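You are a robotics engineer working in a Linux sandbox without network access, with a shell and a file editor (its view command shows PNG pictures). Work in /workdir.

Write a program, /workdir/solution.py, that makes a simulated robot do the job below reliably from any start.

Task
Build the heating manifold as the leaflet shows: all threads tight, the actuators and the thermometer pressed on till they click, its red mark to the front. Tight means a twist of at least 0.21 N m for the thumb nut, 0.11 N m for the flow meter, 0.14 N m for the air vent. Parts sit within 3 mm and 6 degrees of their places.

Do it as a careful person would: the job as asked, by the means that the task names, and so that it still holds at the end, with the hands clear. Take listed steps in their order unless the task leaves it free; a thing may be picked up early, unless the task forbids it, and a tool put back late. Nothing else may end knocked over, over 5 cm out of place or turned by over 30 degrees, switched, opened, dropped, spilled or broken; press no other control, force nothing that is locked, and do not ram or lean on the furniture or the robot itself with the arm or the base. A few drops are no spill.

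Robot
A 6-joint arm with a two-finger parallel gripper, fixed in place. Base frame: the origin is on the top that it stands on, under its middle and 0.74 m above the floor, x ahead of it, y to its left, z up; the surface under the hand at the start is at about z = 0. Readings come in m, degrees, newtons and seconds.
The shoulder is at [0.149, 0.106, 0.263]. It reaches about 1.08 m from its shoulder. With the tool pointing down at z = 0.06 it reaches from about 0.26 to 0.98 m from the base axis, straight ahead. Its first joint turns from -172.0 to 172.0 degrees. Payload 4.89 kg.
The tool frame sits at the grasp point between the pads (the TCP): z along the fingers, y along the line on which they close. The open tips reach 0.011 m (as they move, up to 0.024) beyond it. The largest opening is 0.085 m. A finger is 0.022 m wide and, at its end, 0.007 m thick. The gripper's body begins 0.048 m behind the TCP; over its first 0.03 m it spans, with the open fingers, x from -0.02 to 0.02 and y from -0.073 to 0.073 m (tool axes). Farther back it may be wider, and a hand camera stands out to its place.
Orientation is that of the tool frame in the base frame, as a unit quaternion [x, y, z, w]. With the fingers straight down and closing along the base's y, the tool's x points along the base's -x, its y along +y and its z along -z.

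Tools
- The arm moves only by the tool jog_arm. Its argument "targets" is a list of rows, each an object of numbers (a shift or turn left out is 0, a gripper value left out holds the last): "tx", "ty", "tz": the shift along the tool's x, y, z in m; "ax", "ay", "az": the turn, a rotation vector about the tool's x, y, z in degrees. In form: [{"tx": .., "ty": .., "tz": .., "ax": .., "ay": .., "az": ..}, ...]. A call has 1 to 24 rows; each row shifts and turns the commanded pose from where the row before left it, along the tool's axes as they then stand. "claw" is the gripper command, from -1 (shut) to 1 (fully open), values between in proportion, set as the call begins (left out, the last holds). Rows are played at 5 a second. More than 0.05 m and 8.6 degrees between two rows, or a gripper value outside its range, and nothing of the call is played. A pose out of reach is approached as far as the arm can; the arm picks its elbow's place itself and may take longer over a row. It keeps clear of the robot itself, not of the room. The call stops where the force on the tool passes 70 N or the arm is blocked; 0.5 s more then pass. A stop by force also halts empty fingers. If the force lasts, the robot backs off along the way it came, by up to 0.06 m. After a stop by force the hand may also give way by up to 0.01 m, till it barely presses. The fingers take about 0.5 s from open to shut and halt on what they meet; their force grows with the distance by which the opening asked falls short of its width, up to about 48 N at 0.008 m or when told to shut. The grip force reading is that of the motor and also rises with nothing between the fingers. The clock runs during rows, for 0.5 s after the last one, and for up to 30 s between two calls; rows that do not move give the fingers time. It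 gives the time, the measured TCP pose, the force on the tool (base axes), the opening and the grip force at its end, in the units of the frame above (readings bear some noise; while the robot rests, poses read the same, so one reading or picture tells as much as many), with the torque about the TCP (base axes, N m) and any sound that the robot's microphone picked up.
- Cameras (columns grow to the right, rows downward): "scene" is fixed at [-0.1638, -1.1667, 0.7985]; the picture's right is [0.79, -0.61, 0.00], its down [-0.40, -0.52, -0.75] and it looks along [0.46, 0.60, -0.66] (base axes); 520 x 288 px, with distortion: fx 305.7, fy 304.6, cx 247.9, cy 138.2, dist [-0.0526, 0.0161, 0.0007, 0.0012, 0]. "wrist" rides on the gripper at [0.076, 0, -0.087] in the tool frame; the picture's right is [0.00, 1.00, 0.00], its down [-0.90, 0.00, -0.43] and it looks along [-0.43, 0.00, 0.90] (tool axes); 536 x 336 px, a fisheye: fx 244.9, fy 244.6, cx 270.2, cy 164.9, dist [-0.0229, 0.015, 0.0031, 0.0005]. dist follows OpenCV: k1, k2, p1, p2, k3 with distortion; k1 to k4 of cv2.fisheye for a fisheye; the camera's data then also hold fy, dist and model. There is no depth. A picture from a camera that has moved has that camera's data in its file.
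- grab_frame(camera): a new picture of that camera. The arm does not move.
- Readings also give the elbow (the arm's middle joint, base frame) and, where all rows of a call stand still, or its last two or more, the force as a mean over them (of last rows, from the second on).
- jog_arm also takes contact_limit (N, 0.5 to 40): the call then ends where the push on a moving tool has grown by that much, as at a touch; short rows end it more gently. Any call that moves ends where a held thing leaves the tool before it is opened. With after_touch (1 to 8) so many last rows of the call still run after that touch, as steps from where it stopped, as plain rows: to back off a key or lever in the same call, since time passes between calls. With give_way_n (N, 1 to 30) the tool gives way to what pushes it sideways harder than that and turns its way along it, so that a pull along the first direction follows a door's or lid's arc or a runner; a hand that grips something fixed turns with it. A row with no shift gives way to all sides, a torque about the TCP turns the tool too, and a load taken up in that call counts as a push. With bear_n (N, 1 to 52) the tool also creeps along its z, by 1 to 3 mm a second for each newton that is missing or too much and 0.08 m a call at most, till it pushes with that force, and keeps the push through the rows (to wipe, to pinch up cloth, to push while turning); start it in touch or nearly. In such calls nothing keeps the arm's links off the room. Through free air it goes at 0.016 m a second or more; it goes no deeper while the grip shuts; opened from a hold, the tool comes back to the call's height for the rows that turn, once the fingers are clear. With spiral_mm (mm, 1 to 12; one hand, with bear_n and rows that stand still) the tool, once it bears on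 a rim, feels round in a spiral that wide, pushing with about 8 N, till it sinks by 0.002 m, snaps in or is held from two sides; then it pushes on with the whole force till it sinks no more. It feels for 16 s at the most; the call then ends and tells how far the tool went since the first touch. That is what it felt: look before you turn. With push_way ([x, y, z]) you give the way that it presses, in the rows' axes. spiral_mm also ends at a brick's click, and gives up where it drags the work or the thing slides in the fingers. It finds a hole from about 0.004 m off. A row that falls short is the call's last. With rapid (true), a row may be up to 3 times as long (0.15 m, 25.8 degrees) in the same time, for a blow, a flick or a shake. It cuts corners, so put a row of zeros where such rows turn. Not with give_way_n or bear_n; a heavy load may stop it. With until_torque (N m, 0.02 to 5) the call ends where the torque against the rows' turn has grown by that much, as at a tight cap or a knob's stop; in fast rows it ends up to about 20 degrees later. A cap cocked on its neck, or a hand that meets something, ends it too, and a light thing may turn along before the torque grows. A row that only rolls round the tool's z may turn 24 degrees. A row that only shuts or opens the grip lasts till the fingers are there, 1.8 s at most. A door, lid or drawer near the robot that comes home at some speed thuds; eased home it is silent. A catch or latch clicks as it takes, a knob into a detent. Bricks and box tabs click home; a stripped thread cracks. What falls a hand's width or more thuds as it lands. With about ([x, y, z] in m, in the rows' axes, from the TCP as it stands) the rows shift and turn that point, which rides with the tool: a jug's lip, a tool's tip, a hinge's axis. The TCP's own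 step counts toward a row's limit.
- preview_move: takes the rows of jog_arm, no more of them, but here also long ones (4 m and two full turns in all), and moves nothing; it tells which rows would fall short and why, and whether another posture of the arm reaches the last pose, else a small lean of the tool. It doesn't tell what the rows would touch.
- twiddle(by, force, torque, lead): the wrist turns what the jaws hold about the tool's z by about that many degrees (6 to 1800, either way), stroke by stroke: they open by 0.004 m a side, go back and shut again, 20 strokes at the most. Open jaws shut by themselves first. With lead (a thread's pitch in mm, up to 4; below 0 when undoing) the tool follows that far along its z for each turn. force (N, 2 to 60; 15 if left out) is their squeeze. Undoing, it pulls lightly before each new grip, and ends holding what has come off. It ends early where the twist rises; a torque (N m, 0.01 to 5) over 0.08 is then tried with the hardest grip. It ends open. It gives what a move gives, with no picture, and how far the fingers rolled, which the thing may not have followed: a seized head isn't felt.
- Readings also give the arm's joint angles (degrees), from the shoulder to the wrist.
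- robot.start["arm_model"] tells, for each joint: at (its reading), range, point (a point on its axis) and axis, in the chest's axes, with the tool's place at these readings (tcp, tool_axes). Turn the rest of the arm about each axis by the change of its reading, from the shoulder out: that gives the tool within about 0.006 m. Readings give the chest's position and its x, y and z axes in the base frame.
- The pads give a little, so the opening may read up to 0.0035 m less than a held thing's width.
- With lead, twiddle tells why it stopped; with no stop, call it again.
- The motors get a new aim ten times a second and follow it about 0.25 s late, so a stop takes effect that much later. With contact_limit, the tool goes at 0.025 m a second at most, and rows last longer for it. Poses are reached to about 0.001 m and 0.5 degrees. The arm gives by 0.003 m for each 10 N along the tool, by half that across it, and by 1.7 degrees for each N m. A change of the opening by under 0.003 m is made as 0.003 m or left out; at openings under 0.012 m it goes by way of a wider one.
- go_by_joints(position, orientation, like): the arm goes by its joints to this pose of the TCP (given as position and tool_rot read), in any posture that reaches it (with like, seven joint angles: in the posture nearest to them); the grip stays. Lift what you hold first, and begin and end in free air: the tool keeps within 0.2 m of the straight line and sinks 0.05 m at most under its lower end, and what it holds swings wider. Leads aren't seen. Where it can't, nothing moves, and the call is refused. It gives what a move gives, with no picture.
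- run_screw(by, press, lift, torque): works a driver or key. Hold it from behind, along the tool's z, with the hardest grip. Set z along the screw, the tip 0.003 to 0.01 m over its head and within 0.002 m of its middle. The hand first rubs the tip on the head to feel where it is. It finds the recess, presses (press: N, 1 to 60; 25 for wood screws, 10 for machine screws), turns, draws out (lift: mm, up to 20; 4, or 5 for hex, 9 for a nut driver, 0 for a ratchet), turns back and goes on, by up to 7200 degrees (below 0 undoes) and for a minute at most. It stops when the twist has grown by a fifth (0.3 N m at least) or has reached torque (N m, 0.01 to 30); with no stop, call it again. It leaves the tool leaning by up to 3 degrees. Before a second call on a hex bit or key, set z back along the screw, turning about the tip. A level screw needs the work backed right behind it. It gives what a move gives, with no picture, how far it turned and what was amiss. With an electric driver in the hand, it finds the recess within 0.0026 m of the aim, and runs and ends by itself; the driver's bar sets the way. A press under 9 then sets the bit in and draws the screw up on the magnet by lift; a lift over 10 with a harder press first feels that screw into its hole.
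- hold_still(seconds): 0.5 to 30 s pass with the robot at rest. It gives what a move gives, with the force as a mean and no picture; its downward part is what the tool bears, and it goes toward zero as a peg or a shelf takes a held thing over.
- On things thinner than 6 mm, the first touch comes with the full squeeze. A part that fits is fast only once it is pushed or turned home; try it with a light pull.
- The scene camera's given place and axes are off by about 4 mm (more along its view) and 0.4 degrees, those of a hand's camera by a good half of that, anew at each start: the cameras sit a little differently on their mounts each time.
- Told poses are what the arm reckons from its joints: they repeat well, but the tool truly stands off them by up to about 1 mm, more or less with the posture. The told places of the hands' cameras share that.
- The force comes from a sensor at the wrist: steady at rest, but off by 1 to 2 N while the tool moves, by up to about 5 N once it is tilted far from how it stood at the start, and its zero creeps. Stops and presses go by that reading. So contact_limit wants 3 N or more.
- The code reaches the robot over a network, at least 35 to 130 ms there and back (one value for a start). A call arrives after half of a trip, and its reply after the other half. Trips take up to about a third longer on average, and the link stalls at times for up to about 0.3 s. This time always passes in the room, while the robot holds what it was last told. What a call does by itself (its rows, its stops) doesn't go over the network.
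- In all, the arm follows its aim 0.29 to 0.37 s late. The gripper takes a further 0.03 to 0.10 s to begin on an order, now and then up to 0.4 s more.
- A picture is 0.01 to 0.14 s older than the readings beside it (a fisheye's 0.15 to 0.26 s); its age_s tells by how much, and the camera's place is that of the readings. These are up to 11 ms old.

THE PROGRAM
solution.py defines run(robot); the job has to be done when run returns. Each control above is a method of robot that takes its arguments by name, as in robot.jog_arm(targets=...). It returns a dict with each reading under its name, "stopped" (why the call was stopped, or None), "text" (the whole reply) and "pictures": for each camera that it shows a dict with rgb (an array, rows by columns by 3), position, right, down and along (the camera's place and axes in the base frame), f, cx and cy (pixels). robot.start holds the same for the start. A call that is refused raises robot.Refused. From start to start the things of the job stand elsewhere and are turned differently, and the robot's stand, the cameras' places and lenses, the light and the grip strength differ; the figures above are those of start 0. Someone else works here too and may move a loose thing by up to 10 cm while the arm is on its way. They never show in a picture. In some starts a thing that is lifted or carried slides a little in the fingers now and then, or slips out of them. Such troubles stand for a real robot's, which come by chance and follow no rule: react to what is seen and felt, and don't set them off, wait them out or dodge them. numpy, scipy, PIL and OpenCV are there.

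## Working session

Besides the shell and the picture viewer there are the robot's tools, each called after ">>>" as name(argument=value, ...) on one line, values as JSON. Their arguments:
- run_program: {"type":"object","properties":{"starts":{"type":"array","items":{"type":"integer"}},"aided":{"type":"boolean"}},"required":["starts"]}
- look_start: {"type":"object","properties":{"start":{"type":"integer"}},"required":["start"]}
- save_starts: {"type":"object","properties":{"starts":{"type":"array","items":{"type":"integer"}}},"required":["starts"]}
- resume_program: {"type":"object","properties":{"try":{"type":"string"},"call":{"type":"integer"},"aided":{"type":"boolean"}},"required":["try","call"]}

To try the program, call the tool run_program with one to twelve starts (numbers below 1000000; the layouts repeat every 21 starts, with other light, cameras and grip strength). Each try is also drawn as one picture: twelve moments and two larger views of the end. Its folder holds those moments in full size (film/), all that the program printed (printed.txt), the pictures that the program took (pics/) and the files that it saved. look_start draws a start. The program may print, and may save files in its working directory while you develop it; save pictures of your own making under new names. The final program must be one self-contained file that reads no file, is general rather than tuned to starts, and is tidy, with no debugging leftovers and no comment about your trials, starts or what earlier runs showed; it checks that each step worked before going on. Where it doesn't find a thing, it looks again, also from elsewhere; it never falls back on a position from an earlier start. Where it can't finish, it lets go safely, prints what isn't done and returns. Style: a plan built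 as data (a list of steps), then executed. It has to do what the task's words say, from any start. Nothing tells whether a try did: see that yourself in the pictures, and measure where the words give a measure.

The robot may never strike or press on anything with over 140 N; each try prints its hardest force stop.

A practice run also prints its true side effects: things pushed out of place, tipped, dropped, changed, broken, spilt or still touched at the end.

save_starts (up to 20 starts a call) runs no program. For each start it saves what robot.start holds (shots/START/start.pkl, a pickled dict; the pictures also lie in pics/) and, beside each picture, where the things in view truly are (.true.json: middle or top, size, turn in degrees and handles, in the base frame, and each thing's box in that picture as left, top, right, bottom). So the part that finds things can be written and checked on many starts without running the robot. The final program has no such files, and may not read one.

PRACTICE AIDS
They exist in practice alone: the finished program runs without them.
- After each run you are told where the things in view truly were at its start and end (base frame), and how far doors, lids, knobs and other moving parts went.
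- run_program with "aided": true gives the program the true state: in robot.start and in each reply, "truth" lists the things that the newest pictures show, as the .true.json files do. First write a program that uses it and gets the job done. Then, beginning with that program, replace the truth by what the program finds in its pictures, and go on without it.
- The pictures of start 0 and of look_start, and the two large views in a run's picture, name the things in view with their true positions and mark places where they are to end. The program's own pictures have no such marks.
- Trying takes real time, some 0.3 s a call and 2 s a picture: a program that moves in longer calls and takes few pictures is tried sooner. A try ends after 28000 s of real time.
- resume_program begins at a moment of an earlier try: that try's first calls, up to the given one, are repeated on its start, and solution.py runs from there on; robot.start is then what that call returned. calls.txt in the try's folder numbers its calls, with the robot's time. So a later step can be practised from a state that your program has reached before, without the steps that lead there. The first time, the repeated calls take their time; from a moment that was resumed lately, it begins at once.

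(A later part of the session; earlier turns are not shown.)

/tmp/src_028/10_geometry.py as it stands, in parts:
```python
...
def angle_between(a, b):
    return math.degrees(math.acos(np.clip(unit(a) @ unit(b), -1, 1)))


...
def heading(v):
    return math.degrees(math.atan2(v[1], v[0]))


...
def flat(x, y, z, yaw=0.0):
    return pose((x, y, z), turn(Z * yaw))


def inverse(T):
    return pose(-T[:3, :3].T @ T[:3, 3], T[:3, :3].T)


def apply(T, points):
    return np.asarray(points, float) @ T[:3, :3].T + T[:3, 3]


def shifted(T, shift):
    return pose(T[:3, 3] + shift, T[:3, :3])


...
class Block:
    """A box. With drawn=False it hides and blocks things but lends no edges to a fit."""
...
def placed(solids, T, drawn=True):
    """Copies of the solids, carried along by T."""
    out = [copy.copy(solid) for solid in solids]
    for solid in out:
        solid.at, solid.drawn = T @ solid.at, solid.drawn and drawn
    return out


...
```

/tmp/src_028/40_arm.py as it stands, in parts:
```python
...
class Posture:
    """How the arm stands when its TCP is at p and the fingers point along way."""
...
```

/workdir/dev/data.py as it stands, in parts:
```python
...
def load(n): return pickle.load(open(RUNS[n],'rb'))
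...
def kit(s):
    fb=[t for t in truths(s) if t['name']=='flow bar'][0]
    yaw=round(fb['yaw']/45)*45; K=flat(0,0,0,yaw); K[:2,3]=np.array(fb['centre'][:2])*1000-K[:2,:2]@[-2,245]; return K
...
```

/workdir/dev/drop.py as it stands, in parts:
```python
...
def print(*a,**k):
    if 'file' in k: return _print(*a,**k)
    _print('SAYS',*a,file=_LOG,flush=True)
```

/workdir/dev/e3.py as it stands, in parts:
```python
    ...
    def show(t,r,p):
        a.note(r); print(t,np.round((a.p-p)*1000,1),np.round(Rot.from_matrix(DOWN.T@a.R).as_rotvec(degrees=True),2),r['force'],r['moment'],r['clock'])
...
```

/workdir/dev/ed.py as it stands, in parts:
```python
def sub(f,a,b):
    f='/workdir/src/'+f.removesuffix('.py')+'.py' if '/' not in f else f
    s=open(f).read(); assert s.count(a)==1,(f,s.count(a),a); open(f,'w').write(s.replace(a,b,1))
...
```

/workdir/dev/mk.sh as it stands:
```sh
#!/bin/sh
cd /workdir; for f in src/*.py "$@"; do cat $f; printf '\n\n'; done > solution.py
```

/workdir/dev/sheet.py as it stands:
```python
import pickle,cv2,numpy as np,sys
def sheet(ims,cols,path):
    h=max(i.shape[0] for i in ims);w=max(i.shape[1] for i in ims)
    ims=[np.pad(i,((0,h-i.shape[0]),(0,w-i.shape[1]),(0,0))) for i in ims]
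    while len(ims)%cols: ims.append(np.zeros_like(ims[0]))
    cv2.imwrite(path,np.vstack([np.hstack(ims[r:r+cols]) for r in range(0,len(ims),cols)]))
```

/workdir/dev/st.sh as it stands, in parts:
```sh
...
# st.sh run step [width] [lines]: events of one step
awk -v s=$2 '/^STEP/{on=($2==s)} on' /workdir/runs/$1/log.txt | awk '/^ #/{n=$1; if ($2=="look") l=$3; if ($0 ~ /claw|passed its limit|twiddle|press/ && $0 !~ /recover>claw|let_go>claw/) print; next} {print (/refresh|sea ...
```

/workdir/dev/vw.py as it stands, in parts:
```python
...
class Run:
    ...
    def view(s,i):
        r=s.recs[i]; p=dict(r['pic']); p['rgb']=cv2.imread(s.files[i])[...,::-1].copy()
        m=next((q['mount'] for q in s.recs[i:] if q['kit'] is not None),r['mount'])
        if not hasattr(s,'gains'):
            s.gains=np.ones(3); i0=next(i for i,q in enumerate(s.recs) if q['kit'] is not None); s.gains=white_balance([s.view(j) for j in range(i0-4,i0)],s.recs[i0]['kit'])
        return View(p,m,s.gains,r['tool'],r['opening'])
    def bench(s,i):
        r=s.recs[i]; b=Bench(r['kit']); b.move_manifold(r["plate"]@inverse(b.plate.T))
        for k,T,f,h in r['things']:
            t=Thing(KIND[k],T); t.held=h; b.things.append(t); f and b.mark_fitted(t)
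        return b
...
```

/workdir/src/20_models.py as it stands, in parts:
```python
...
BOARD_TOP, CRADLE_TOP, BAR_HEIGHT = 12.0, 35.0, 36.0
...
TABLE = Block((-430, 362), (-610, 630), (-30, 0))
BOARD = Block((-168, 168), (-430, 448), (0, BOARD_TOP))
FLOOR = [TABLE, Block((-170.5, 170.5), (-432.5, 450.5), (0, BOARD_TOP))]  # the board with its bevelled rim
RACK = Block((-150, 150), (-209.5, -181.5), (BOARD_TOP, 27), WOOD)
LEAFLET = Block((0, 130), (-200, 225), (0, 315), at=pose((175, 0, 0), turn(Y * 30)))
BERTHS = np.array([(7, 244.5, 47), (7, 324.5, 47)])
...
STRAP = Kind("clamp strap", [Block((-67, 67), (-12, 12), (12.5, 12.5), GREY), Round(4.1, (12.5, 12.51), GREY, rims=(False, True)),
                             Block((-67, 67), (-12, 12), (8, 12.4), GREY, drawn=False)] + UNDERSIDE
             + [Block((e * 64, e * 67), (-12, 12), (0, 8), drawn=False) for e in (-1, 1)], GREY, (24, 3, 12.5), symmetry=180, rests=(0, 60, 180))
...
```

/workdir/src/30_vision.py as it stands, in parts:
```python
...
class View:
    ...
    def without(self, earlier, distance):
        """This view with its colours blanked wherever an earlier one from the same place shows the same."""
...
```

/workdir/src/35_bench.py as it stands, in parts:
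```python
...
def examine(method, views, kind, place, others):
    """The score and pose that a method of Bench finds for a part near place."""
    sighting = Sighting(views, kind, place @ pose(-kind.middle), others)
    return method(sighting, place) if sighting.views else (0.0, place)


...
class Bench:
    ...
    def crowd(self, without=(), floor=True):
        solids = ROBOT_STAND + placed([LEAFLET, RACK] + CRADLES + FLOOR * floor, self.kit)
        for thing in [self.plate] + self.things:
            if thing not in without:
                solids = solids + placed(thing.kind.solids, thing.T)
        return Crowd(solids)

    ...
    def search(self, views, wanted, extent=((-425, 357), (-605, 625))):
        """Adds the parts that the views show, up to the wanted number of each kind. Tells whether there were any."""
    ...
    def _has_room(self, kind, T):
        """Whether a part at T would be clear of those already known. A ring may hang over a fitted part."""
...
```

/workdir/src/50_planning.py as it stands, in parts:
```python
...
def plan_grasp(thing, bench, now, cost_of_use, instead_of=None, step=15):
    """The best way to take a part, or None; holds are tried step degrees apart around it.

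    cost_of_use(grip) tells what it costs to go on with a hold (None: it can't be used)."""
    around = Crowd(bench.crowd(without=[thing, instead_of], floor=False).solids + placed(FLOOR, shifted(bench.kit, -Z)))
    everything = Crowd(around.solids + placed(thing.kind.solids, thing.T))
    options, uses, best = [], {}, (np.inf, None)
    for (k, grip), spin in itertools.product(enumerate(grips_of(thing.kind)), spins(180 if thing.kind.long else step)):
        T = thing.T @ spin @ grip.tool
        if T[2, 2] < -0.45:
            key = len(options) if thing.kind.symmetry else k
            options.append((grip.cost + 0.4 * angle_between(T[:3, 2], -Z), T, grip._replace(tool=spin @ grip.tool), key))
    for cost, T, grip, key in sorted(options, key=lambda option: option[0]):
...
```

View /workdir/runs/030_start78/film.png

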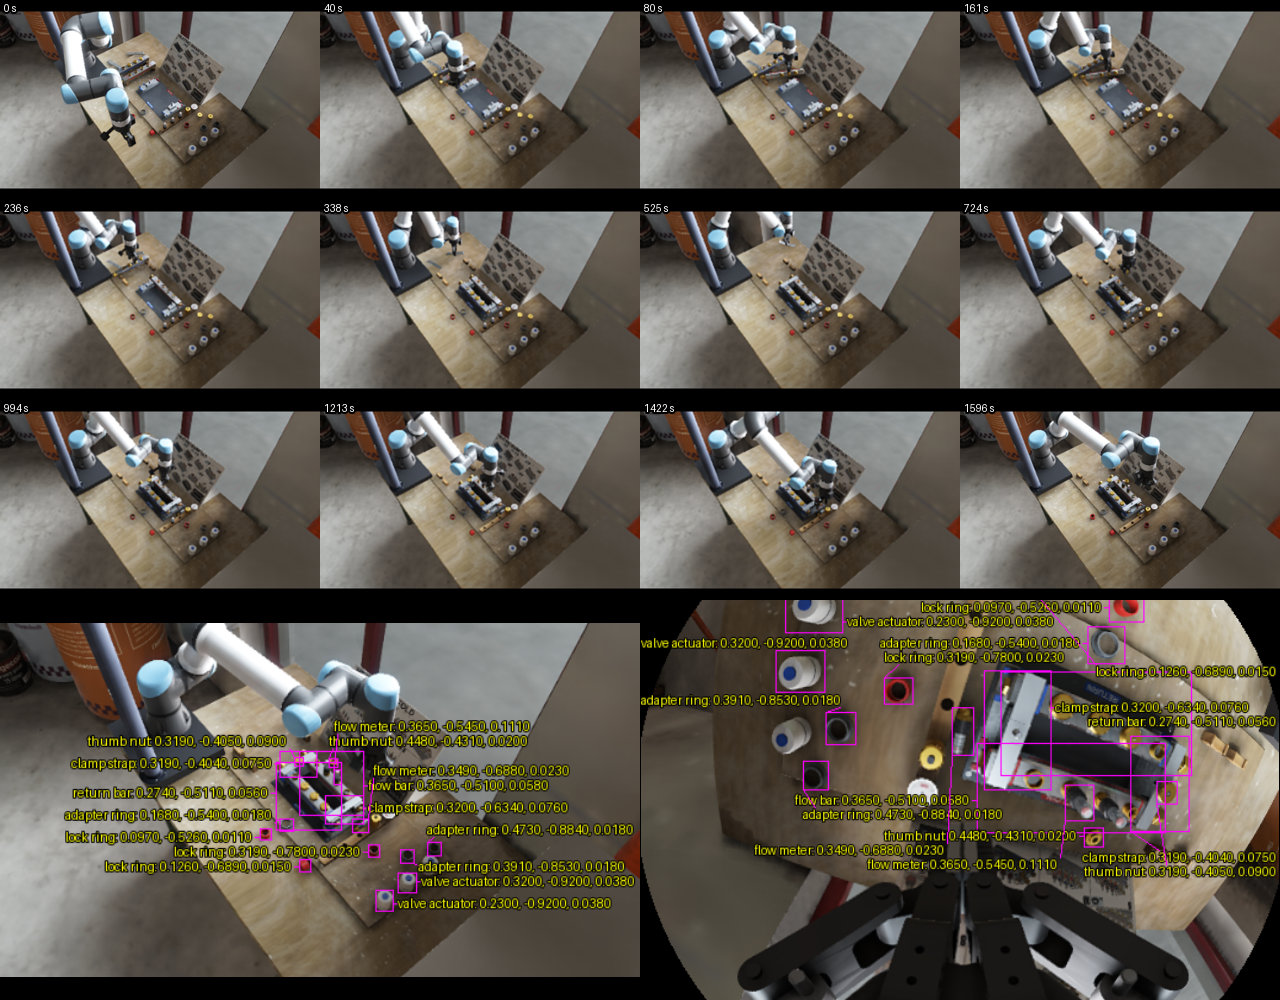

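```bash
cd /workdir/dev; cat t2.py t8.py ed.py; cat > e.py <<'E'
from vw import *
import os
rows=[]
for d in sorted(glob.glob('/workdir/runs/0[2-3][0-9]_*/views.pkl')):
    for r in pickle.load(open(d,'rb')):
        if r['kit'] is None: continue
        T=r['tool']; L=apply(inverse(r['kit']),Posture(T[:3,3],T[:3,2]).links)
        rows.append((d.split('/')[3],r['step'],r['who'],L))
for name,f in (('x max',lambda L:-L[:,0].max()),('y max',lambda L:-L[:,1].max()),('y min',lambda L:L[:,1].min()),('x min',lambda L:L[:,0].min())):
    print(name)
    for r in sorted(rows,key=lambda r:f(r[3]))[:60:6]: print('  ',r[0],r[1],r[2][-30:],np.round(r[3][0]),round(abs(f(r[3]))))
E
export OMP_NUM_THREADS=1 OPENBLAS_NUM_THREADS=1; ./mk.sh; python e.py
```

```text
from t1 import *
def parts(S,T):
    e=np.concatenate([[0.0]*3]+[o.matches(np.zeros(len(o.points)),0.7)[1] for o in S._outlines(T,2)]).mean()
    return '%.2f/%.2f'%(2*S.score(T)-e,e)
def both(v,k,Q,sc,pad=6):
    a=draw(v,[(k.solids,Q)],sc=sc,crop='auto',gap=2.5,pad=pad); w=copy.copy(v); w.rgb=np.uint8(np.clip(v.paints@np.array([[255,0,0],[0,0,255],[220,220,0],[150,150,150]]),0,255))
    return np.hstack([a,draw(w,[(k.solids,Q)],sc=sc,crop='auto',gap=2.5,pad=pad)])
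if __name__=='__main__':
  ims=[]
  for n in (0,1,4,18):
    s=load(n);K,M=cal[n];T=truths(s); V=[mkview(r,M) for r in s[1:10]]; b=Bench(K); o=b.crowd(floor=False); out=[]
    for k,P in [(METER,K@flat(x,-195,19)) for x in(-120,0)]+[(VENT,K@flat(60,-195,19))]:
        S=Sighting(V,k,P,o); Q=S.fit(P,(3,3,0,0,0,3*k.long),(4,2.5)); out.append('%s %s'%(k.name[:6],parts(S,Q)))
        if k is METER: ims+=[both(v,k,Q,3.5) for v in S.views]
    print(n,out)
  sheet(ims,4,'../v/s0.png')
from t1 import *
def surveyed(n):
    f=f'/tmp/bench{n}.pkl'; KIND={k.name:k for k in WANT}
    if not os.path.exists(f):
        s=load(n);K,M=cal[n]; b=Bench(K); b.search([mkview(r,M) for r in s[1:10]],WANT)
        for r in s[10:]:
            c=np.array(near(r,truths(s))['centre'])*1000; th=min([x for x in b.things if x.kind.name==r['name']],key=lambda x:np.linalg.norm(x.middle-c)); b.refresh(th,[mkview(r,M)])
        print('  ',len(b.things)," | ".join(x for x in report(b,truths(s)) if not(x[-2:] in("d0","d1","d2") or " t0" in x[-3:])))
        pickle.dump((K,[(t.kind.name,t.T) for t in b.things]),open(f,'wb'))
    K,L=pickle.load(open(f,'rb')); b=Bench(K); b.things=[Thing(KIND[k],T) for k,T in L]; return b
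class FakeArm: pass
def fake(b):
    j=Job.__new__(Job); j.bench=b; j.held=None; j.arm=FakeArm(); j.arm.aim=rolled(apply(b.kit,(0,0,250)),-Z,0); return j
def route(j,goal,opening,load=None):
    D=[directly,functools.partial(by_way_of,apply(j.bench.kit,(-40,0,0)))]; sk=j.held and j.held.kind not in BARS
    args=lambda D,m:(j.arm.aim,goal,Body(opening,load),j.bench.crowd(without=[j.held]),D,m,70,30)
    r=sk and next(routes(*args([functools.partial(skirting,j.bench.plate.T)],15)),None); out=' NOSKIRT'*bool(sk and not r)
    if r and os.environ.get('V'): print(j.held.kind.name,len(r),'top %.0f/%.0f'%(max(T[2,3] for T in r),goal[2,3]),[np.round(apply(inverse(j.bench.kit),a[:3,3])).astype(int).tolist() for a,b in zip(r,r[1:]) if np.allclose(a,b,atol=.01)])
    r=r or next((r for m in (15,5) for r in routes(*args(D,m))),None); j.arm.aim=goal; return out if r else ' NOROUTE'
def play(j,st,th):
    b=j.bench; out=''
    for _ in range(4):
        use=functools.partial(j.cost_of_use,st,th); g=j.best_grasp(st,th)
        if g is None: return out+' NONE t%.0f %s'%(th.tilt,np.round(apply(inverse(b.kit),th.middle)))
        if g.grip.cost>20 or g.use>30: out+=' t%.0f l%d c%d/%.0f'%(th.tilt,g.grip.lean,g.grip.cost,g.use)
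        out+=route(j,g.tool@pose(-Z*45),g.opening); j.arm.aim=g.lifted; j.held=th; H=inverse(g.grip.tool); load=apply(H,st.kind.skin[::3])
        T=j.placing(st,th,H,g.grip.width,roll_of(j.arm.aim))[1]
        if T is not None:
            out+=route(j,shifted(T,Z*(st.entry+18-st.halt)),g.grip.width,load); j.held=None; j.arm.aim=shifted(T,Z*(st.entry+28)); return out
        T=next(plan_resting(th,H,g.grip.width,b,j.arm.aim,use),None)
        if T is None: j.held=None; return out+' NOREST'
        out+=route(j,shifted(T,Z*20),g.grip.width,load); j.held=None; th.T=T@H; j.arm.aim=shifted(T,Z*30); out+=' rest t%.0f %s'%(th.tilt,np.round(apply(inverse(b.kit),th.middle))[:2])
        if th.tilt<75 and 0 in th.kind.rests and th.kind not in BARS: th.T=b.righted(th.kind,th.T)
    return out+' LOOP'
if __name__=='__main__':
  for n in map(int,sys.argv[1:]):
    b=surveyed(n); j=fake(b); out=[]; t0=time.time()
    for st in PLAN:
        if not b.loose(st.kind): out.append('MISSING'); continue
        th=b.loose(st.kind)[0]; o=play(j,st,th)
        if o: out.append(st.kind.name[:6]+o)
        th.T=j.seat(st); b.mark_fitted(th)
    print(n,'%.0f s'%(time.time()-t0),' | '.join(out))
def sub(f,a,b):
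    f='/workdir/src/'+f.removesuffix('.py')+'.py' if '/' not in f else f
    s=open(f).read(); assert s.count(a)==1,(f,s.count(a),a); open(f,'w').write(s.replace(a,b,1))
def cut(f,a,b,new):
    """replace from the start of a up to the start of b"""
    f='/workdir/src/'+f.removesuffix('.py')+'.py' if '/' not in f else f
    s=open(f).read(); assert s.count(a)==1,(f,s.count(a),a); i=s.index(a); j=len(s) if b is None else s.index(b,i); open(f,'w').write(s[:i]+new+s[j:])
x max
   020_start16 8 fetch>approach [344. 539. 274.] 344
   026_start47 4 fetch>approach [ 292. -253.  302.] 292
   028_start53 5 fetch>approach [ 279. -270.  308.] 279
   020_start16 5 fetch>approach [261. 274. 330.] 261
   026_start43 2 fetch>approach [250. 450. 314.] 250
   028_start53 12 fetch>approach>look_at [238. 324. 331.] 238
   028_start56 8 fetch>approach [233. -28. 315.] 233
   028_start56 3 find_again>look_around>look_at [230. 525. 431.] 230
   028_start56 3 find_again>look_around>look_at [229. 523. 433.] 229
   030_start78 3 fetch>approach [226. 500. 313.] 226
y max
   030_start78 3 fetch>approach [ 90. 754. 168.] 754
   020_start16 3 fetch>approach [ 40. 551. 307.] 585
   028_start56 3 find_again>look_around>look_at [185. 531. 430.] 559
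   020_start16 8 fetch>approach [344. 539. 274.] 557
   028_start56 3 find_again>look_around>look_at [229. 525. 432.] 551
   028_start56 3 find_again>look_around>look_at [229. 523. 433.] 550
   029_start63 3 fetch>approach [ 80. 505. 319.] 548
   020_start8 3 fetch>approach [ 66. 500. 317.] 547
   028_start56 3 fetch>approach [204. 509. 312.] 540
   028_start54 13 fetch>approach [295. 536. 240.] 539
y min
   030_start74 16 fetch>approach [-292. -453.  258.] 453
   026_start44 8 recover>survey>look_at [-241. -450.  483.] 450
   026_start44 8 survey>look_at [-240. -447.  482.] 447
   029_start61 19 fetch>approach [ -73. -414.  346.] 414
   025_start33 19 fetch>approach [  89. -401.  347.] 401
   029_start64 17 fetch>approach [ -89. -400.  347.] 400
   023_start19 18 fetch>approach [  -0. -399.  347.] 399
   030_start74 19 fetch>approach [  88. -399.  347.] 399
   026_start44 5 fetch>approach [ 128. -398.  323.] 398
   029_start68 18 fetch>approach [ -37. -389.  345.] 389
x min
   025_start18 10 fetch>approach [-433.   40.  221.] 490
   025_start27 11 fetch>approach [-355. -205.  271.] 452
   025_start33 16 fetch>approach [-331. -390.  281.] 437
   030_start73 16 fetch>approach [-319. -343.  314.] 428
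   020_start15 5 survey>look_at [-326. -151.  483.] 425
   020_start15 5 survey>look_at [-326. -150.  482.] 425
   020_start15 5 survey>look_at [-326. -150.  482.] 424
   020_start16 13 survey>look_at [-325. -150.  483.] 424
   020_start10 16 recover>survey>look_at [-325. -150.  482.] 424
   020_start10 16 survey>look_at [-325. -149.  483.] 423
```

```bash
cd /workdir/dev; python - <<'E'
from ed import *
sub('20_models',"FLOOR = [TABLE, Block((-170.5, 170.5), (-432.5, 450.5), (0, BOARD_TOP))]  # the board with its bevelled rim\n",
"""FLOOR = [TABLE, Block((-170.5, 170.5), (-432.5, 450.5), (0, BOARD_TOP))]  # the board with its bevelled rim
FENCE = [Block((420, 900), (-900, 900), (0, 900))] + [Block((-430, 420), (e * 680, e * 900), (0, 900)) for e in (-1, 1)]  # keeps the wrist over the table
""")
sub('35_bench',"CRADLES + FLOOR * floor, self.kit)","CRADLES + (FLOOR + FENCE) * floor, self.kit)")
sub('50_planning',"placed(FLOOR, shifted(bench.kit, -Z))","placed(FLOOR + FENCE, shifted(bench.kit, -Z))")
E
sed -i 's/s\/fetch>\/\/'"'"'/s\/fetch>\/\/; s\/hardest press of base,trunk or arm so far: [0-9]* N\/\/'"'"'/' st.sh
sed -i "s/\$0 ~ \/claw|passed its limit|twiddle|press\//\$2 \" \" \$3 ~ \/claw|twiddle|press|feel_round\/ || \$0 ~ \/passed its limit|leant\//" st.sh; cat st.sh; ./st.sh 030_start79 2 200 60; echo; ./st.sh 030_start76 3 200 70
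```

```text
#!/bin/sh
# st.sh run step [width] [lines]: events of one step
awk -v s=$2 '/^STEP/{on=($2==s)} on' /workdir/runs/$1/log.txt | awk '/^ #/{n=$1; if ($2=="look") l=$3; if ($2 " " $3 ~ /claw|twiddle|press|feel_round/ || $0 ~ /passed its limit|leant/ && $0 !~ /recover>claw|let_go>claw/) print; next} {print (/refresh|search|sits/ ? " v" l : "") $0}' | sed 's/>follow//; s/\.0\([],]\)/\1/g; s/-0\([],]\)/0\1/g; s/, /,/g; s/the commanded pose is now the measured one//; s/  */ /g; s/^SAYS [a-z ]*:/!!/; s/refresh [a-z ]*/r /; s/fetch>//; s/hardest press of base,trunk or arm so far: [0-9]* N//' | cut -c1-${3:-130} | head -${4:-45}
STEP 2 clamp strap cpu 21
 v21 r 0.81 [73,435,14] true-est [0.2,-0.8,-0.9] tilt 4/5
 v22 r 0.78 [73,434,13] true-est [-0.2,-0.2,0] tilt 7/5
 v23 r 0.78 [73,434,13] true-est [-0.2,-0.2,0.1] tilt 7/5
 #95 t149 take>claw [71,435.4,38.5] r64 l5 F [0,1,0] w24.1/36 
 took lean 6 cost 24.0 in hand [-1.7,0,32]
DROPPED clamp strap 18 20 [0,113,140]
 #100 t158 insert>travel>claw [-0.3,113,139.6] r103 l6 F [0,0,-1] w14.8/0 
!! dropped
 #102 t161 recover>claw [-0.3,113.1,139.6] r103 l6 F [0,0,-1] w29.6/0 
 newcomer [[-37,131,77]]
 v26 search 3 missing ['clamp strap'] clamp 0.70 [-67,190,17] t6
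 bare
!! it isn't on its seat
 newcomer [[-44,128,77]]
 confirm 0.57 true-est [-1.1,31.5,-1.6] tilt 0/10 

STEP 3 clamp strap cpu 187
 v54 r 0.73 [-222,163,14] true-est [0.4,0,-0.7] tilt 5/5
 v55 r 0.70 [-221,163,12] true-est [0.3,-0.1,0.6] tilt 6/5
 v56 r 0.73 [-222,163,13] true-est [0.8,0.2,-0.4] tilt 8/5
 #251 t493 take>claw [-218.2,163.9,36.9] r-70 l15 F [0,0,0] w24.0/36 
 took lean 20 cost 20.0 in hand [-5.2,0,29.5]
DROPPED clamp strap 6 28 [-203,107,133]
 #256 t499 insert>travel>claw [-203.3,107.1,133.1] r-70 l15 F [0,0,-1] w14.4/0 
!! dropped
 #258 t502 recover>claw [-203.3,107.2,133] r-70 l15 F [0,0,-1] w30.4/0 
 newcomer []
 v59 search 3 missing [] clamp 0.64 [-191,218,18] t180
 v60 r 0.71 [-190,221,15] true-est [-0.6,-2.1,1] tilt 17/171
 v61 r 0.60 [-187,218,7] true-est [-2.8,1,9.3] tilt 11/171
 v62 r 0.66 [-191,218,13] true-est [0.3,0.5,3.4] tilt 7/171
 v63 r 0.65 [-190,219,13] true-est [-0.1,0.2,2.8] tilt 6/171
 #285 t539 take>claw [-197.6,223.3,35.9] r-55 l15 F [0,0,0] w23.6/37 
 took lean 20 cost 26.0 in hand [-16.2,0,25.7]
 hold [-16.5,0.1,28.2] lean 20.2 true-est [0.9,0,5.2] tilt 0/177
 host True [0.58,0.63,0] -0.20 no truth
 #293 t561 insert>feel_round>press [-6.7,-113.7,105.3] r-72 l20 F [-1,1,5] w23.6/38 the tool went since the first touch: [-0.0009,0.0011,-0.0041] ; stopped in row 5: it sank and bears again,or is held
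!! it doesn't go in
 hold [-16.5,0.1,28.4] lean 20.2 true-est [0.9,-0.1,5.4] tilt 0/179
 host True [0.77,0.5,0] -0.17 no truth
 #302 t581 insert>feel_round>press [-7,-113.8,105] r-71 l20 F [-1,1,6] w24.0/38 the tool went since the first touch: [-0.0016,0.0006,-0.0042] ; stopped in row 5: it sank and bears again,or is held fro
 #304 t583 let_go>claw [-6.9,-113.8,105] r-71 l20 F [0,0,-1] w32.8/0 
 confirm 0.63 true-est [1.3,-0.6,9.6] tilt 0/180 
```

```bash
cd /workdir/runs; for d in 0[12][0-9]_*; do [ -f $d/log.txt ] || continue; grep -q DROPPED $d/log.txt && continue; echo -n "."; awk -v d=$d '/^STEP/{s=$2" "$3} /took lean/{t=NR} /^ #/{if ($0 ~ /claw/ && $0 ~ /take/) {g=$4$5$6; tg=$2}} /left the tool/{print "\n" d, s, "grip",tg,g, "->",$2,$3,$4,$5,$6}' $d/log.txt; done | cut -c1-190
```

```text
.
014_start0 4 thumb grip t244 [179.6,-375.3,38.1] -> t259 insert>press [14.6, 118.8, 129.2]
.
014_start7 4 thumb grip t140 [128.7,-260.2,42.8] -> t143 insert>travel>follow [119.2, -231.1, 128.5]

014_start7 4 thumb grip t140 [128.7,-260.2,42.8] -> thumb nut: the arm stopped:
..
015_start1 2 clamp grip t104 [-74.8,405.1,41.1] -> t106 insert>travel>follow [-75.0, 405.3, 63.2]
........
016_start1 15 adapter grip t1156 [-251.0,-234.4,28.5] -> t1161 insert>travel>follow [-45.4, -23.3, 137.7]
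........
018_start1 0 flow grip t72 [7.1,244.9,72.1] -> t76 insert>travel>follow [28.2, 113.4, 174.9]
..
018_start11 5 thumb grip t398 [192.7,-298.9,34.6] -> t407 put_down>travel>follow [214.0, 323.0, 199.4]
....
018_start8 15 adapter grip t1228 [-1.0,-327.3,40.2] -> t1245 put_down>travel>follow [-24.8, 100.3, 97.2]

018_start8 15 adapter grip t1274 [-270.2,-94.7,28.6] -> t1281 recover>follow [-29.0, 95.0, 101.3]
........
023_start10 16 adapter grip t1230 [-318.5,-342.0,27.7] -> t1233 insert>travel>follow [-293.7, -318.1, 102.0]

023_start10 17 valve grip t1286 [-78.2,-398.5,62.1] -> t1289 insert>travel>follow [-78.4, -398.4, 186.9]

023_start10 19 valve grip t1404 [-79.4,-398.6,61.8] -> t1407 insert>travel>follow [-79.0, -393.8, 194.5]
...........
025_start26 5 thumb grip t457 [186.0,-260.1,39.6] -> t458 fetch>take>follow [185.8, -260.1, 55.5]

025_start26 14 adapter grip t1315 [89.3,-328.0,40.3] -> t1320 insert>travel>follow [-7.9, -76.7, 172.5]
.
025_start27 4 thumb grip t234 [116.0,-249.2,43.5] -> t236 fetch>take>follow [116.2, -249.3, 63.2]

025_start27 14 adapter grip t1262 [88.8,-325.6,41.4] -> t1265 insert>travel>follow [83.7, -313.7, 173.7]
..
025_start30 16 adapter grip t1203 [-162.2,-353.5,40.4] -> t1208 insert>travel>follow [-58.4, -106.4, 133.9]
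..
025_start34 5 thumb grip t440 [153.4,-252.0,43.4] -> t444 insert>travel>follow [98.6, -203.9, 116.9]

025_start34 5 thumb grip t493 [111.2,-257.1,45.9] -> t493 fetch>take>claw [111.2, -257.1, 45.9]
...........
028_start57 1 return grip t98 [5.7,324.9,70.7] -> t104 insert>travel>follow [-46.2, 0.2, 173.5]
...
029_start63 5 thumb grip t420 [180.4,-373.1,38.1] -> t438 insert>advance>feel_to [9.0, -118.4, 142.8]
...
029_start66 16 adapter grip t1412 [-255.0,-301.6,28.1] -> t1417 insert>travel>follow [-152.9, -120.4, 123.2]

029_start66 17 valve grip t1494 [-89.1,-397.8,62.0] -> t1496 insert>travel>follow [-91.7, -383.0, 170.5]
.
029_start67 6 flow grip t768 [-120.1,-194.7,66.4] -> t770 insert>travel>follow [-120.4, -194.8, 141.8]
.....
029_start72 0 flow grip t87 [7.3,245.4,71.6] -> t89 insert>travel>follow [7.4, 245.2, 132.7]
```

```bash
cd /workdir/runs; for d in 02[5-9]_* 030_*; do awk -v d=$d '/^STEP/{s=$3 $4} /confirm 0/{print s, $2, d, $4,$5,$6}' $d/log.txt; done | sort -k1,1 -k2,2n | awk '{a[$1]=a[$1] " " $2; n[$1]++; v[$1,n[$1]]=$2} END{for(k in n){printf "%s n=%d: ",k,n[k]; for(i=1;i<=8;i++) printf "%s ",v[k,i]; print " p25",v[k,int(n[k]/4)],"med",v[k,int(n[k]/2)]}}'
```

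```text
thermometercpu n=37: 0.55 0.62 0.64 0.64 0.68 0.68 0.69 0.69  p25 0.69 med 0.74
valveactuator n=87: 0.63 0.67 0.67 0.67 0.68 0.68 0.68 0.68  p25 0.72 med 0.74
flowmeter n=125: 0.58 0.60 0.61 0.61 0.61 0.61 0.62 0.62  p25 0.65 med 0.68
lockring n=114: 0.58 0.59 0.59 0.60 0.61 0.61 0.62 0.63  p25 0.70 med 0.71
returnbar n=47: 0.61 0.62 0.64 0.64 0.64 0.64 0.65 0.65  p25 0.66 med 0.68
airvent n=39: 0.66 0.67 0.68 0.68 0.68 0.68 0.68 0.70  p25 0.70 med 0.72
thumbnut n=83: 0.67 0.71 0.72 0.74 0.74 0.74 0.75 0.76  p25 0.77 med 0.79
flowbar n=48: 0.45 0.47 0.49 0.49 0.50 0.50 0.50 0.50  p25 0.51 med 0.54
clampstrap n=86: 0.49 0.52 0.57 0.58 0.60 0.62 0.63 0.64  p25 0.69 med 0.76
adapterring n=102: 0.62 0.63 0.64 0.64 0.64 0.64 0.65 0.65  p25 0.68 med 0.72
```

```bash
cd /workdir/dev; cat t20.py t1.py; grep -n "def draw" -A22 lib.py | head -40; ./st.sh 030_start75 2 200 30
```

```text
# replay every find_again search of some runs
from vw import *
import glob
def replay(name,verbose=False):
    R=Run(name); prev=None
    for i,r in enumerate(R.recs):
        if r['who'].startswith('overview') or r['who']=='confirm>changes' and i+1<len(R.recs) and R.recs[i+1]['step']!=r['step']: prev=i
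        if r['who'].endswith('find_again>changes'):
            l=[k for k in (i+1,i+2) if k<len(R.recs) and 'find_again>look_around' in R.recs[k]['who']]
            b=R.bench(l[0] if l else i+1); kind=PLAN[r['step']].kind
            if not l or len([t for t in b.things if t.kind is kind])>=WANT[kind]: continue
            ch=[R.view(i).without(R.view(prev),280)]; spot=(b.newcomer(kind,ch) or [apply(R.recs[l[0]]['tool'],CAMERA+290*SIGHT)])[0]; x,y=apply(inverse(b.kit),spot)[:2]; n=len(b.things)
            b.search(ch+[R.view(k) for k in l],{kind:WANT[kind]},((x-200,x+200),(y-200,y+200)))
            tr=[t for k in [i]+l for t in R.recs[k]['truth'] if t['name']==kind.name]; out=[]
            for th in b.things[n:]:
                t=min(tr,key=lambda t:np.linalg.norm(np.array(t['centre'])*1000-th.middle),default=None)
                out.append('%.2f %s t%.0f'%(th.score,np.round(apply(inverse(b.kit),th.middle)),th.tilt)+(' d%.0f/t%s'%(np.linalg.norm(np.array(t['centre'])*1000-th.middle),t['tilt']) if t else ''))
            print(name[-7:],i,kind.name[:7],np.round([x,y]),out,flush=True)
if __name__=='__main__':
  for d in sorted(glob.glob('/workdir/runs/'+sys.argv[1])): replay(d.split('/')[-1])
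from data import *
WANT={FLOW_BAR:1,RETURN_BAR:1,STRAP:2,NUT:2,METER:3,LOCK_RING:3,VENT:1,THERMOMETER:1,ADAPTER:3,ACTUATOR:3}
def report(b,T,only_bad=True):
    out=[]
    for th in b.things:
        c=[t for t in T if t['name']==th.kind.name]; mid=th.middle
        if th.kind in(FLOW_BAR,RETURN_BAR): mid=apply(th.T,(10,0,17))
        t=min(c,key=lambda t:np.linalg.norm(np.array(t['centre'])*1000-mid)) if c else None
        d=np.linalg.norm(np.array(t['centre'])*1000-mid) if t else 99
        out.append('%s %.2f %s'%(th.kind.name[:6] if th.kind is not FLOW_BAR else 'fbar',getattr(th,'score',0),('d%.0f'%d+(' t%.0f/%.0f'%(th.tilt,t['tilt']) if th.tilt>2 or t['tilt']>2 else '')) if d<25 else str(np.round(apply(inverse(b.kit),mid)).astype(int))+' t%.0f'%th.tilt))
    return out
if __name__=='__main__':
  for n in map(int,sys.argv[1:]):
    s=load(n);K,M=cal[n];T=truths(s); t0=time.time()
    P=find_plate([mkview(s[0])]); t1=time.time()
    V=[mkview(r,M) for r in s[1:10]]; b=Bench(K); b.search(V,WANT)
    print(n,"plate",None if P is None else np.round(np.r_[(inverse(K)@P)[:2,3],heading((inverse(K)@P)[:3,0])],1),"%.1f %.1f"%(t1-t0,time.time()-t1),len(b.things),[k.name for k in WANT if sum(t.kind is k for t in b.things)<WANT[k]],"min",[(k.name[:7],round(float(min([t.score for t in b.things if t.kind is k]+[1])),2)) for k in (FLOW_BAR,METER,VENT)]," | ".join(x for x in report(b,T) if not(x[-2:] in("d0","d1","d2") or " t0" in x[-3:])))
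10:def draw(view,items,sc=3,crop=None,cover=(),mask=False,gap=1.5,title=None,pad=15):
11-    im=view.rgb[...,::-1].copy()
12-    if mask: im[view.usable==0]=im[view.usable==0]//2+np.uint8([80,0,0])
13-    im=cv2.resize(im,None,fx=sc,fy=sc,interpolation=cv2.INTER_CUBIC); allp=[]
14-    for solids,T in items:
15-        o=Outline(view,solids,T,2,gap,cover); w=o.matches(np.zeros(len(o.points)),0.7)[1]; allp.append(o.pixels)
16-        for p,k in zip(o.pixels,w): cv2.circle(im,tuple(np.round((p+.5)*sc-.5).astype(int)),1,(0,255,0) if k>0.4 else (255,0,255),-1)
17-    if crop=='auto':
18-        a=np.vstack(allp) if allp else []
19-        if len(a)==0: return np.zeros((10,10,3),np.uint8)
20-        lo=np.maximum(a.min(0)-pad,0).astype(int);hi=(a.max(0)+pad).astype(int); crop=(lo[1],hi[1],lo[0],hi[0])
21-    if crop: im=im[int(crop[0]*sc):int(crop[1]*sc),int(crop[2]*sc):int(crop[3]*sc)].copy()
22-    if title: cv2.putText(im,title,(3,14),0,0.5,(0,255,255),1)
23-    return im
24-def fitdims(views,model,P,free,sig=2.0,gap=1.5,cams=0.3,rounds=((5,(2.5,2,1.5)),(3,(1.5,1,1)),(2,(0.8,0.7,0.6))),mount=False,verbose=True):
25-    """model(P)-> solids in base frame"""
26-    P=dict(P);n=len(free);I=np.eye(4)
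27-    def pts(solids,v):
28-        return [apply(s.at,s.edges(apply(inverse(s.at),v.eye),g)[0]) for s,g in solids]
29-    for reach,widths in rounds:
30-        S=model(P); outs=[Outline(v,S,I,reach,gap) for v in views]
31-        # per-parameter displacement of samples, with counts held fixed
32-        import builtins
STEP 2 clamp strap cpu 27
 v20 r 0.00 [-82,405,18] true-est [75.7,-44.5,0.8] tilt 0/0
 v22 r 0.00 [-82,405,18] true-est [84.7,-49.5,0.8] tilt 0/0
 newcomer [[-26,365,12]]
 PREVIEW [275,-33,195] [0,0,-1] would fall short: row 13 (row 13: the arm would meet the robot's body; short by 0.003 m and 7.0 degrees; no clear posture reaches 
 PREVIEW [275,-33,195] [0,0,-1] would fall short: row 13 (row 13: the arm would meet the robot's body; short by 0.003 m and 7.0 degrees; no clear posture reaches 
 PREVIEW [275,-33,195] [0,0,-1] would fall short: row 21 (row 21: the arm would meet the robot's body; short by 0.01 m and 0.0 degrees; no clear posture reaches t
 PREVIEW [275,-33,195] [0,0,-1] would fall short: row 24 (row 24: the arm would meet the robot's body; short by 0.017 m and 6.0 degrees; no clear posture reaches 
 PREVIEW [275,-33,195] [0,0,-1] would fall short: row 24 (row 24: the arm would meet the robot's body; short by 0.017 m and 6.0 degrees; no clear posture reaches 
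 PREVIEW [275,-33,195] [0,0,-1] would fall short: row 24 (row 24: the arm would meet the robot's body; short by 0.009 m and 0.0 degrees; no clear posture reaches 
 PREVIEW [275,-33,195] [0,0,-1] would fall short: row 13 (row 13: the arm would meet the robot's body; short by 0.003 m and 7.0 degrees; no clear posture reaches 
 PREVIEW [275,-33,195] [0,0,-1] would fall short: row 13 (row 13: the arm would meet the robot's body; short by 0.003 m and 7.0 degrees; no clear posture reaches 
 PREVIEW [275,-33,195] [0,0,-1] would fall short: row 21 (row 21: the arm would meet the robot's body; short by 0.01 m and 0.0 degrees; no clear posture reaches t
 PREVIEW [275,-33,195] [0,0,-1] would fall short: row 24 (row 24: the arm would meet the robot's body; short by 0.017 m and 6.0 degrees; no clear posture reaches 
 PREVIEW [275,-33,195] [0,0,-1] would fall short: row 24 (row 24: the arm would meet the robot's body; short by 0.017 m and 6.0 degrees; no clear posture reaches 
 PREVIEW [275,-33,195] [0,0,-1] would fall short: row 24 (row 24: the arm would meet the robot's body; short by 0.009 m and 0.0 degrees; no clear posture reaches 
 v25 search 3 missing [] clamp 0.69 [122,445,16] t8 | clamp 0.88 [2,355,18] t0
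!! it isn't where it was
 v26 r 0.86 [3,355,18] true-est [-0.3,0,0.8] tilt 0/0
 #115 t171 take>claw [4.8,355.8,40] r-35 l12 F [0,0,0] w24.0/35 
 took lean 12 cost 12.0 in hand [-3.7,0,27.8]
DROPPED clamp strap 15 19 [3,115,148]
 #120 t179 insert>travel>claw [3.2,114.8,148] r-62 l12 F [0,0,-1] w15.7/0 
!! dropped
 #122 t181 recover>claw [3.2,114.8,148] r-62 l12 F [0,0,-1] w30.4/0 
 newcomer []
 v29 search 3 missing ['clamp strap'] clamp 0.69 [122,445,16] t8
 v29 sits no 0.52
 v30 r 0.83 [123,444,14] true-est [-0.1,0.1,-1] tilt 5/5
 v31 r 0.84 [123,444,13] true-est [-0.4,0.3,0.2] tilt 6/5
```

```bash
cd /workdir/dev; cat > show.py <<'E'
# show.py run view... : raw views (crop centre) side by side
from vw import *
R=Run(sys.argv[1]); ims=[]
for i in map(int,sys.argv[2:]):
    v=R.view(i); im=cv2.resize(v.rgb[...,::-1],None,fx=1.5,fy=1.5,interpolation=cv2.INTER_CUBIC); cv2.putText(im,'%d %s'%(i,R.recs[i]['who'][-30:]),(3,14),0,0.5,(0,255,255),1); ims.append(im)
sheet(ims,2,'../v/s0.png')
E
export OMP_NUM_THREADS=1 OPENBLAS_NUM_THREADS=1; ./mk.sh; python show.py 030_start79 24 25 26 28; cp ../v/s0.png ../v/s1.png; python show.py 030_start75 27 28 29; python - <<'E'
from vw import *
for n,i in (('030_start79',26),('030_start75',29)):
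    R=Run(n); r=R.recs[i]
    for t in r['truth']:
        if t['name']=='clamp strap': print(n,np.round(apply(inverse(r['kit']),np.array(t['centre'])*1000)),{k:v for k,v in t.items() if k not in('name','centre','box')})
E
```

```text
030_start79 [-67. 189.  19.] {'size': [0.024, 0.134, 0.013], 'yaw': 97.0, 'tilt': 0, 'foot_top_z': [0.012, 0.025]}
030_start79 [ -3. 143.  74.] {'size': [0.024, 0.134, 0.013], 'yaw': 101.0, 'tilt': 10, 'foot_top_z': [0.063, 0.084]}
030_start75 [ -1. 154.  71.] {'size': [0.024, 0.134, 0.013], 'yaw': -91.0, 'tilt': 0, 'foot_top_z': [0.064, 0.077]}
030_start75 [123. 444.  13.] {'size': [0.024, 0.134, 0.013], 'yaw': -139.0, 'tilt': 5, 'foot_top_z': [0.0, 0.025]}
```

View /workdir/v/s1.png

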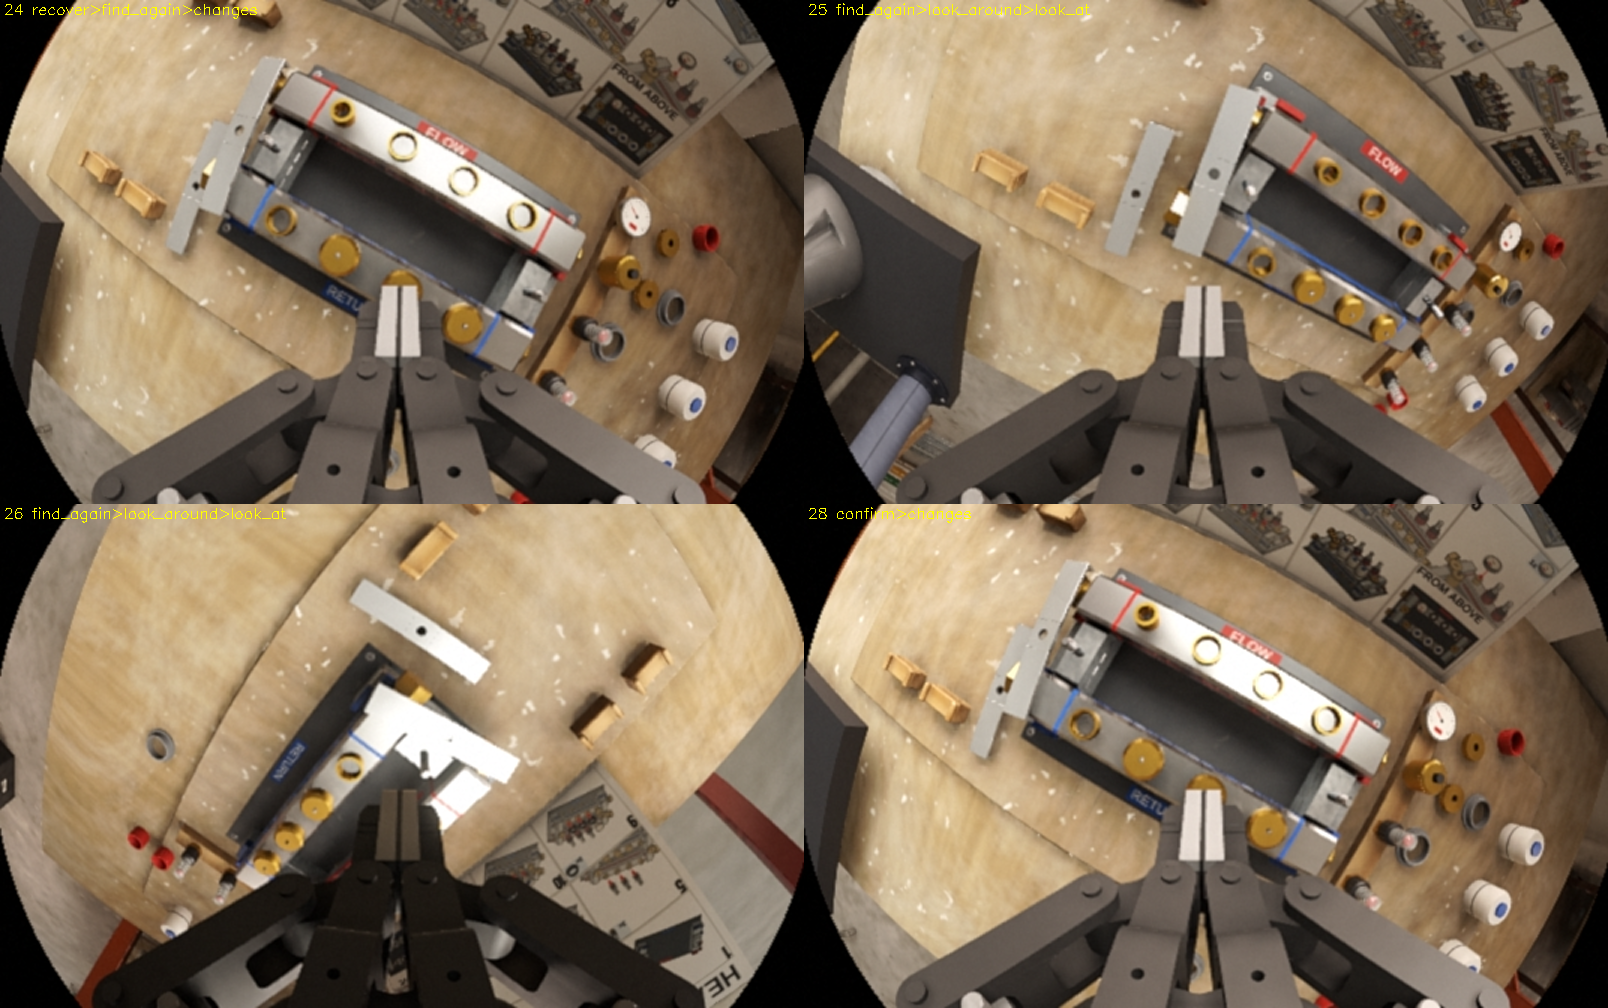

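View /workdir/v/s0.png

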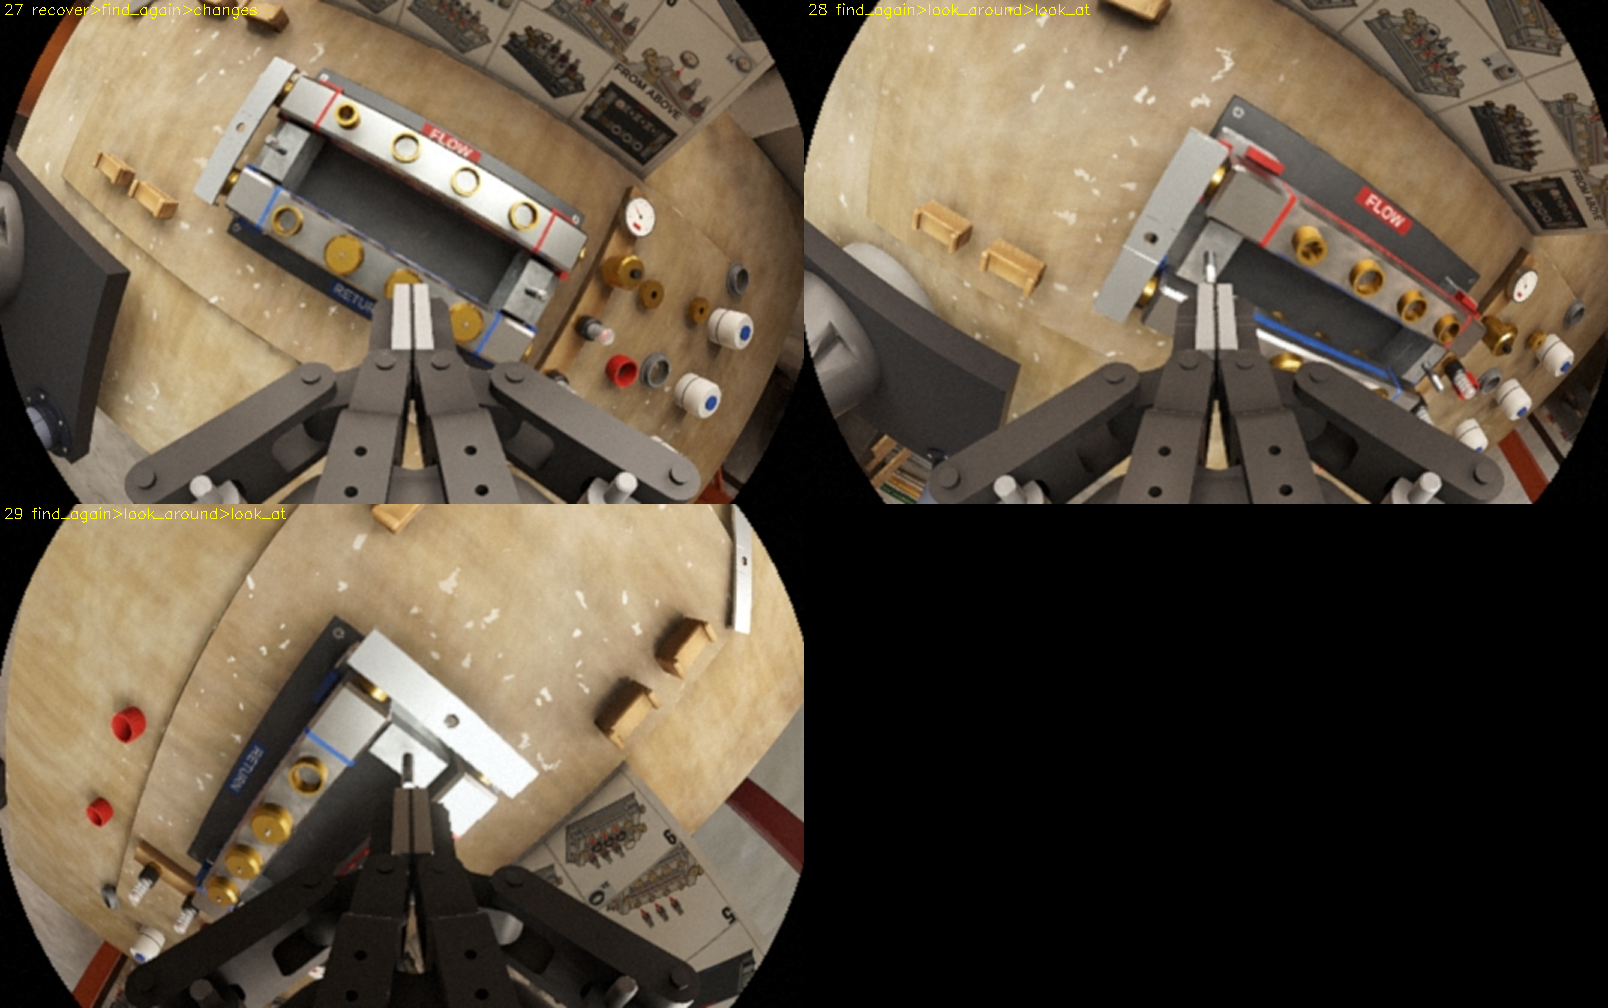

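```bash
cd /workdir/dev; cat > e.py <<'E'
from vw import *
import data
g=examine.__globals__; ex=examine
for name,i,prev,tr in (('030_start79',24,None,(-3,143,74)),('030_start75',27,None,(-1,154,71))):
    R=Run(name); prev=max(k for k in range(i) if R.recs[k]['who']=='confirm>changes'); b=R.bench(i+1); ch=[R.view(i).without(R.view(prev),280)]; V=[R.view(i+1),R.view(i+2)]
    def e2(m,v,k,p,o):
        s,T=ex(m,v,k,p,o); K=inverse(b.kit); print('  ',np.round(apply(K,p[:3,3])),'%.0f'%heading((K@p)[:3,0]),'-> %.2f'%s,np.round(apply(K@T,k.middle)),'%.0f t%.0f'%(heading((K@T)[:3,0]),angle_between(T[:3,2],Z)),b._has_room(k,T)); return s,T
    g['examine']=e2
    print(name); b.search(ch+V,{STRAP:2},((-200,200),(-80,320)))
    e2(b.any_way,ch+V,STRAP,b.kit@flat(*tr,0),b.crowd(floor=False))
    e2(b.any_way,V,STRAP,b.kit@flat(*tr,0),b.crowd(floor=False))
    ims=[np.uint8(np.clip(v.paints@np.array([[0,0,255],[255,0,0],[0,220,220],[150,150,150]]),0,255)) for v in ch+V]
    sheet(ims,3,'../v/s%d.png'%(name[-1]=='9'))
E
python e.py
```

```text
030_start79
   [-28. 144.  20.] 6 -> 0.61 [-29. 137.  22.] -169 t180 False
   [-76. 184.  20.] 174 -> 0.72 [-66. 189.  18.] -173 t0 False
   [  4. 184.  20.] 150 -> 0.38 [  1. 174.  22.] 153 t0 False
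   [ -8. 148.  70.] 6 -> 0.81 [ -3. 144.  73.] 11 t6 False
   [ 60. 160.  70.] 12 -> 0.48 [ 32. 152.  83.] 11 t0 True
   [-48. 116.  70.] 126 -> 0.44 [-28.  95.  76.] 124 t0 False
   [ -4. 136.  95.] 12 -> 0.81 [ -3. 144.  73.] 11 t6 False
   [-40. 100.  95.] 120 -> 0.43 [-33.  96.  76.] 121 t0 False
   [ -3. 143.  74.] -0 -> 0.77 [ -3. 144.  74.] 10 t6 False
   [ -3. 143.  74.] -0 -> 0.59 [ -0. 147.  84.] 7 t17 False
030_start75
   [ 52. 116.  20.] 90 -> 0.52 [ 48. 100.  22.] -91 t180 False
   [-84.  80.  20.] 96 -> 0.52 [-79.  75.  22.] 93 t0 True
   [ 92. 100.  20.] 84 -> 0.41 [73. 95. 39.] 83 t0 False
   [  0. 156.  70.] -0 -> 0.82 [ -1. 154.  71.] -1 t0 False
   [-12. 120.  70.] 6 -> 0.49 [-10. 117.  83.] 5 t0 False
   [-24.   0.  70.] 90 -> 0.42 [-21.  23.  87.] 90 t0 True
   [ -4. 140.  95.] -0 -> 0.85 [ -1. 154.  71.] -1 t0 False
   [-12. 108.  95.] -0 -> 0.39 [-7. 99. 85.] 2 t0 True
   [-168.  252.   95.] 84 -> 0.40 [-220.  351.    6.] 77 t0 True
   [ -1. 154.  71.] -0 -> 0.82 [ -1. 154.  71.] -1 t0 False
   [ -1. 154.  71.] -0 -> 0.82 [ -1. 154.  71.] -1 t0 False
```

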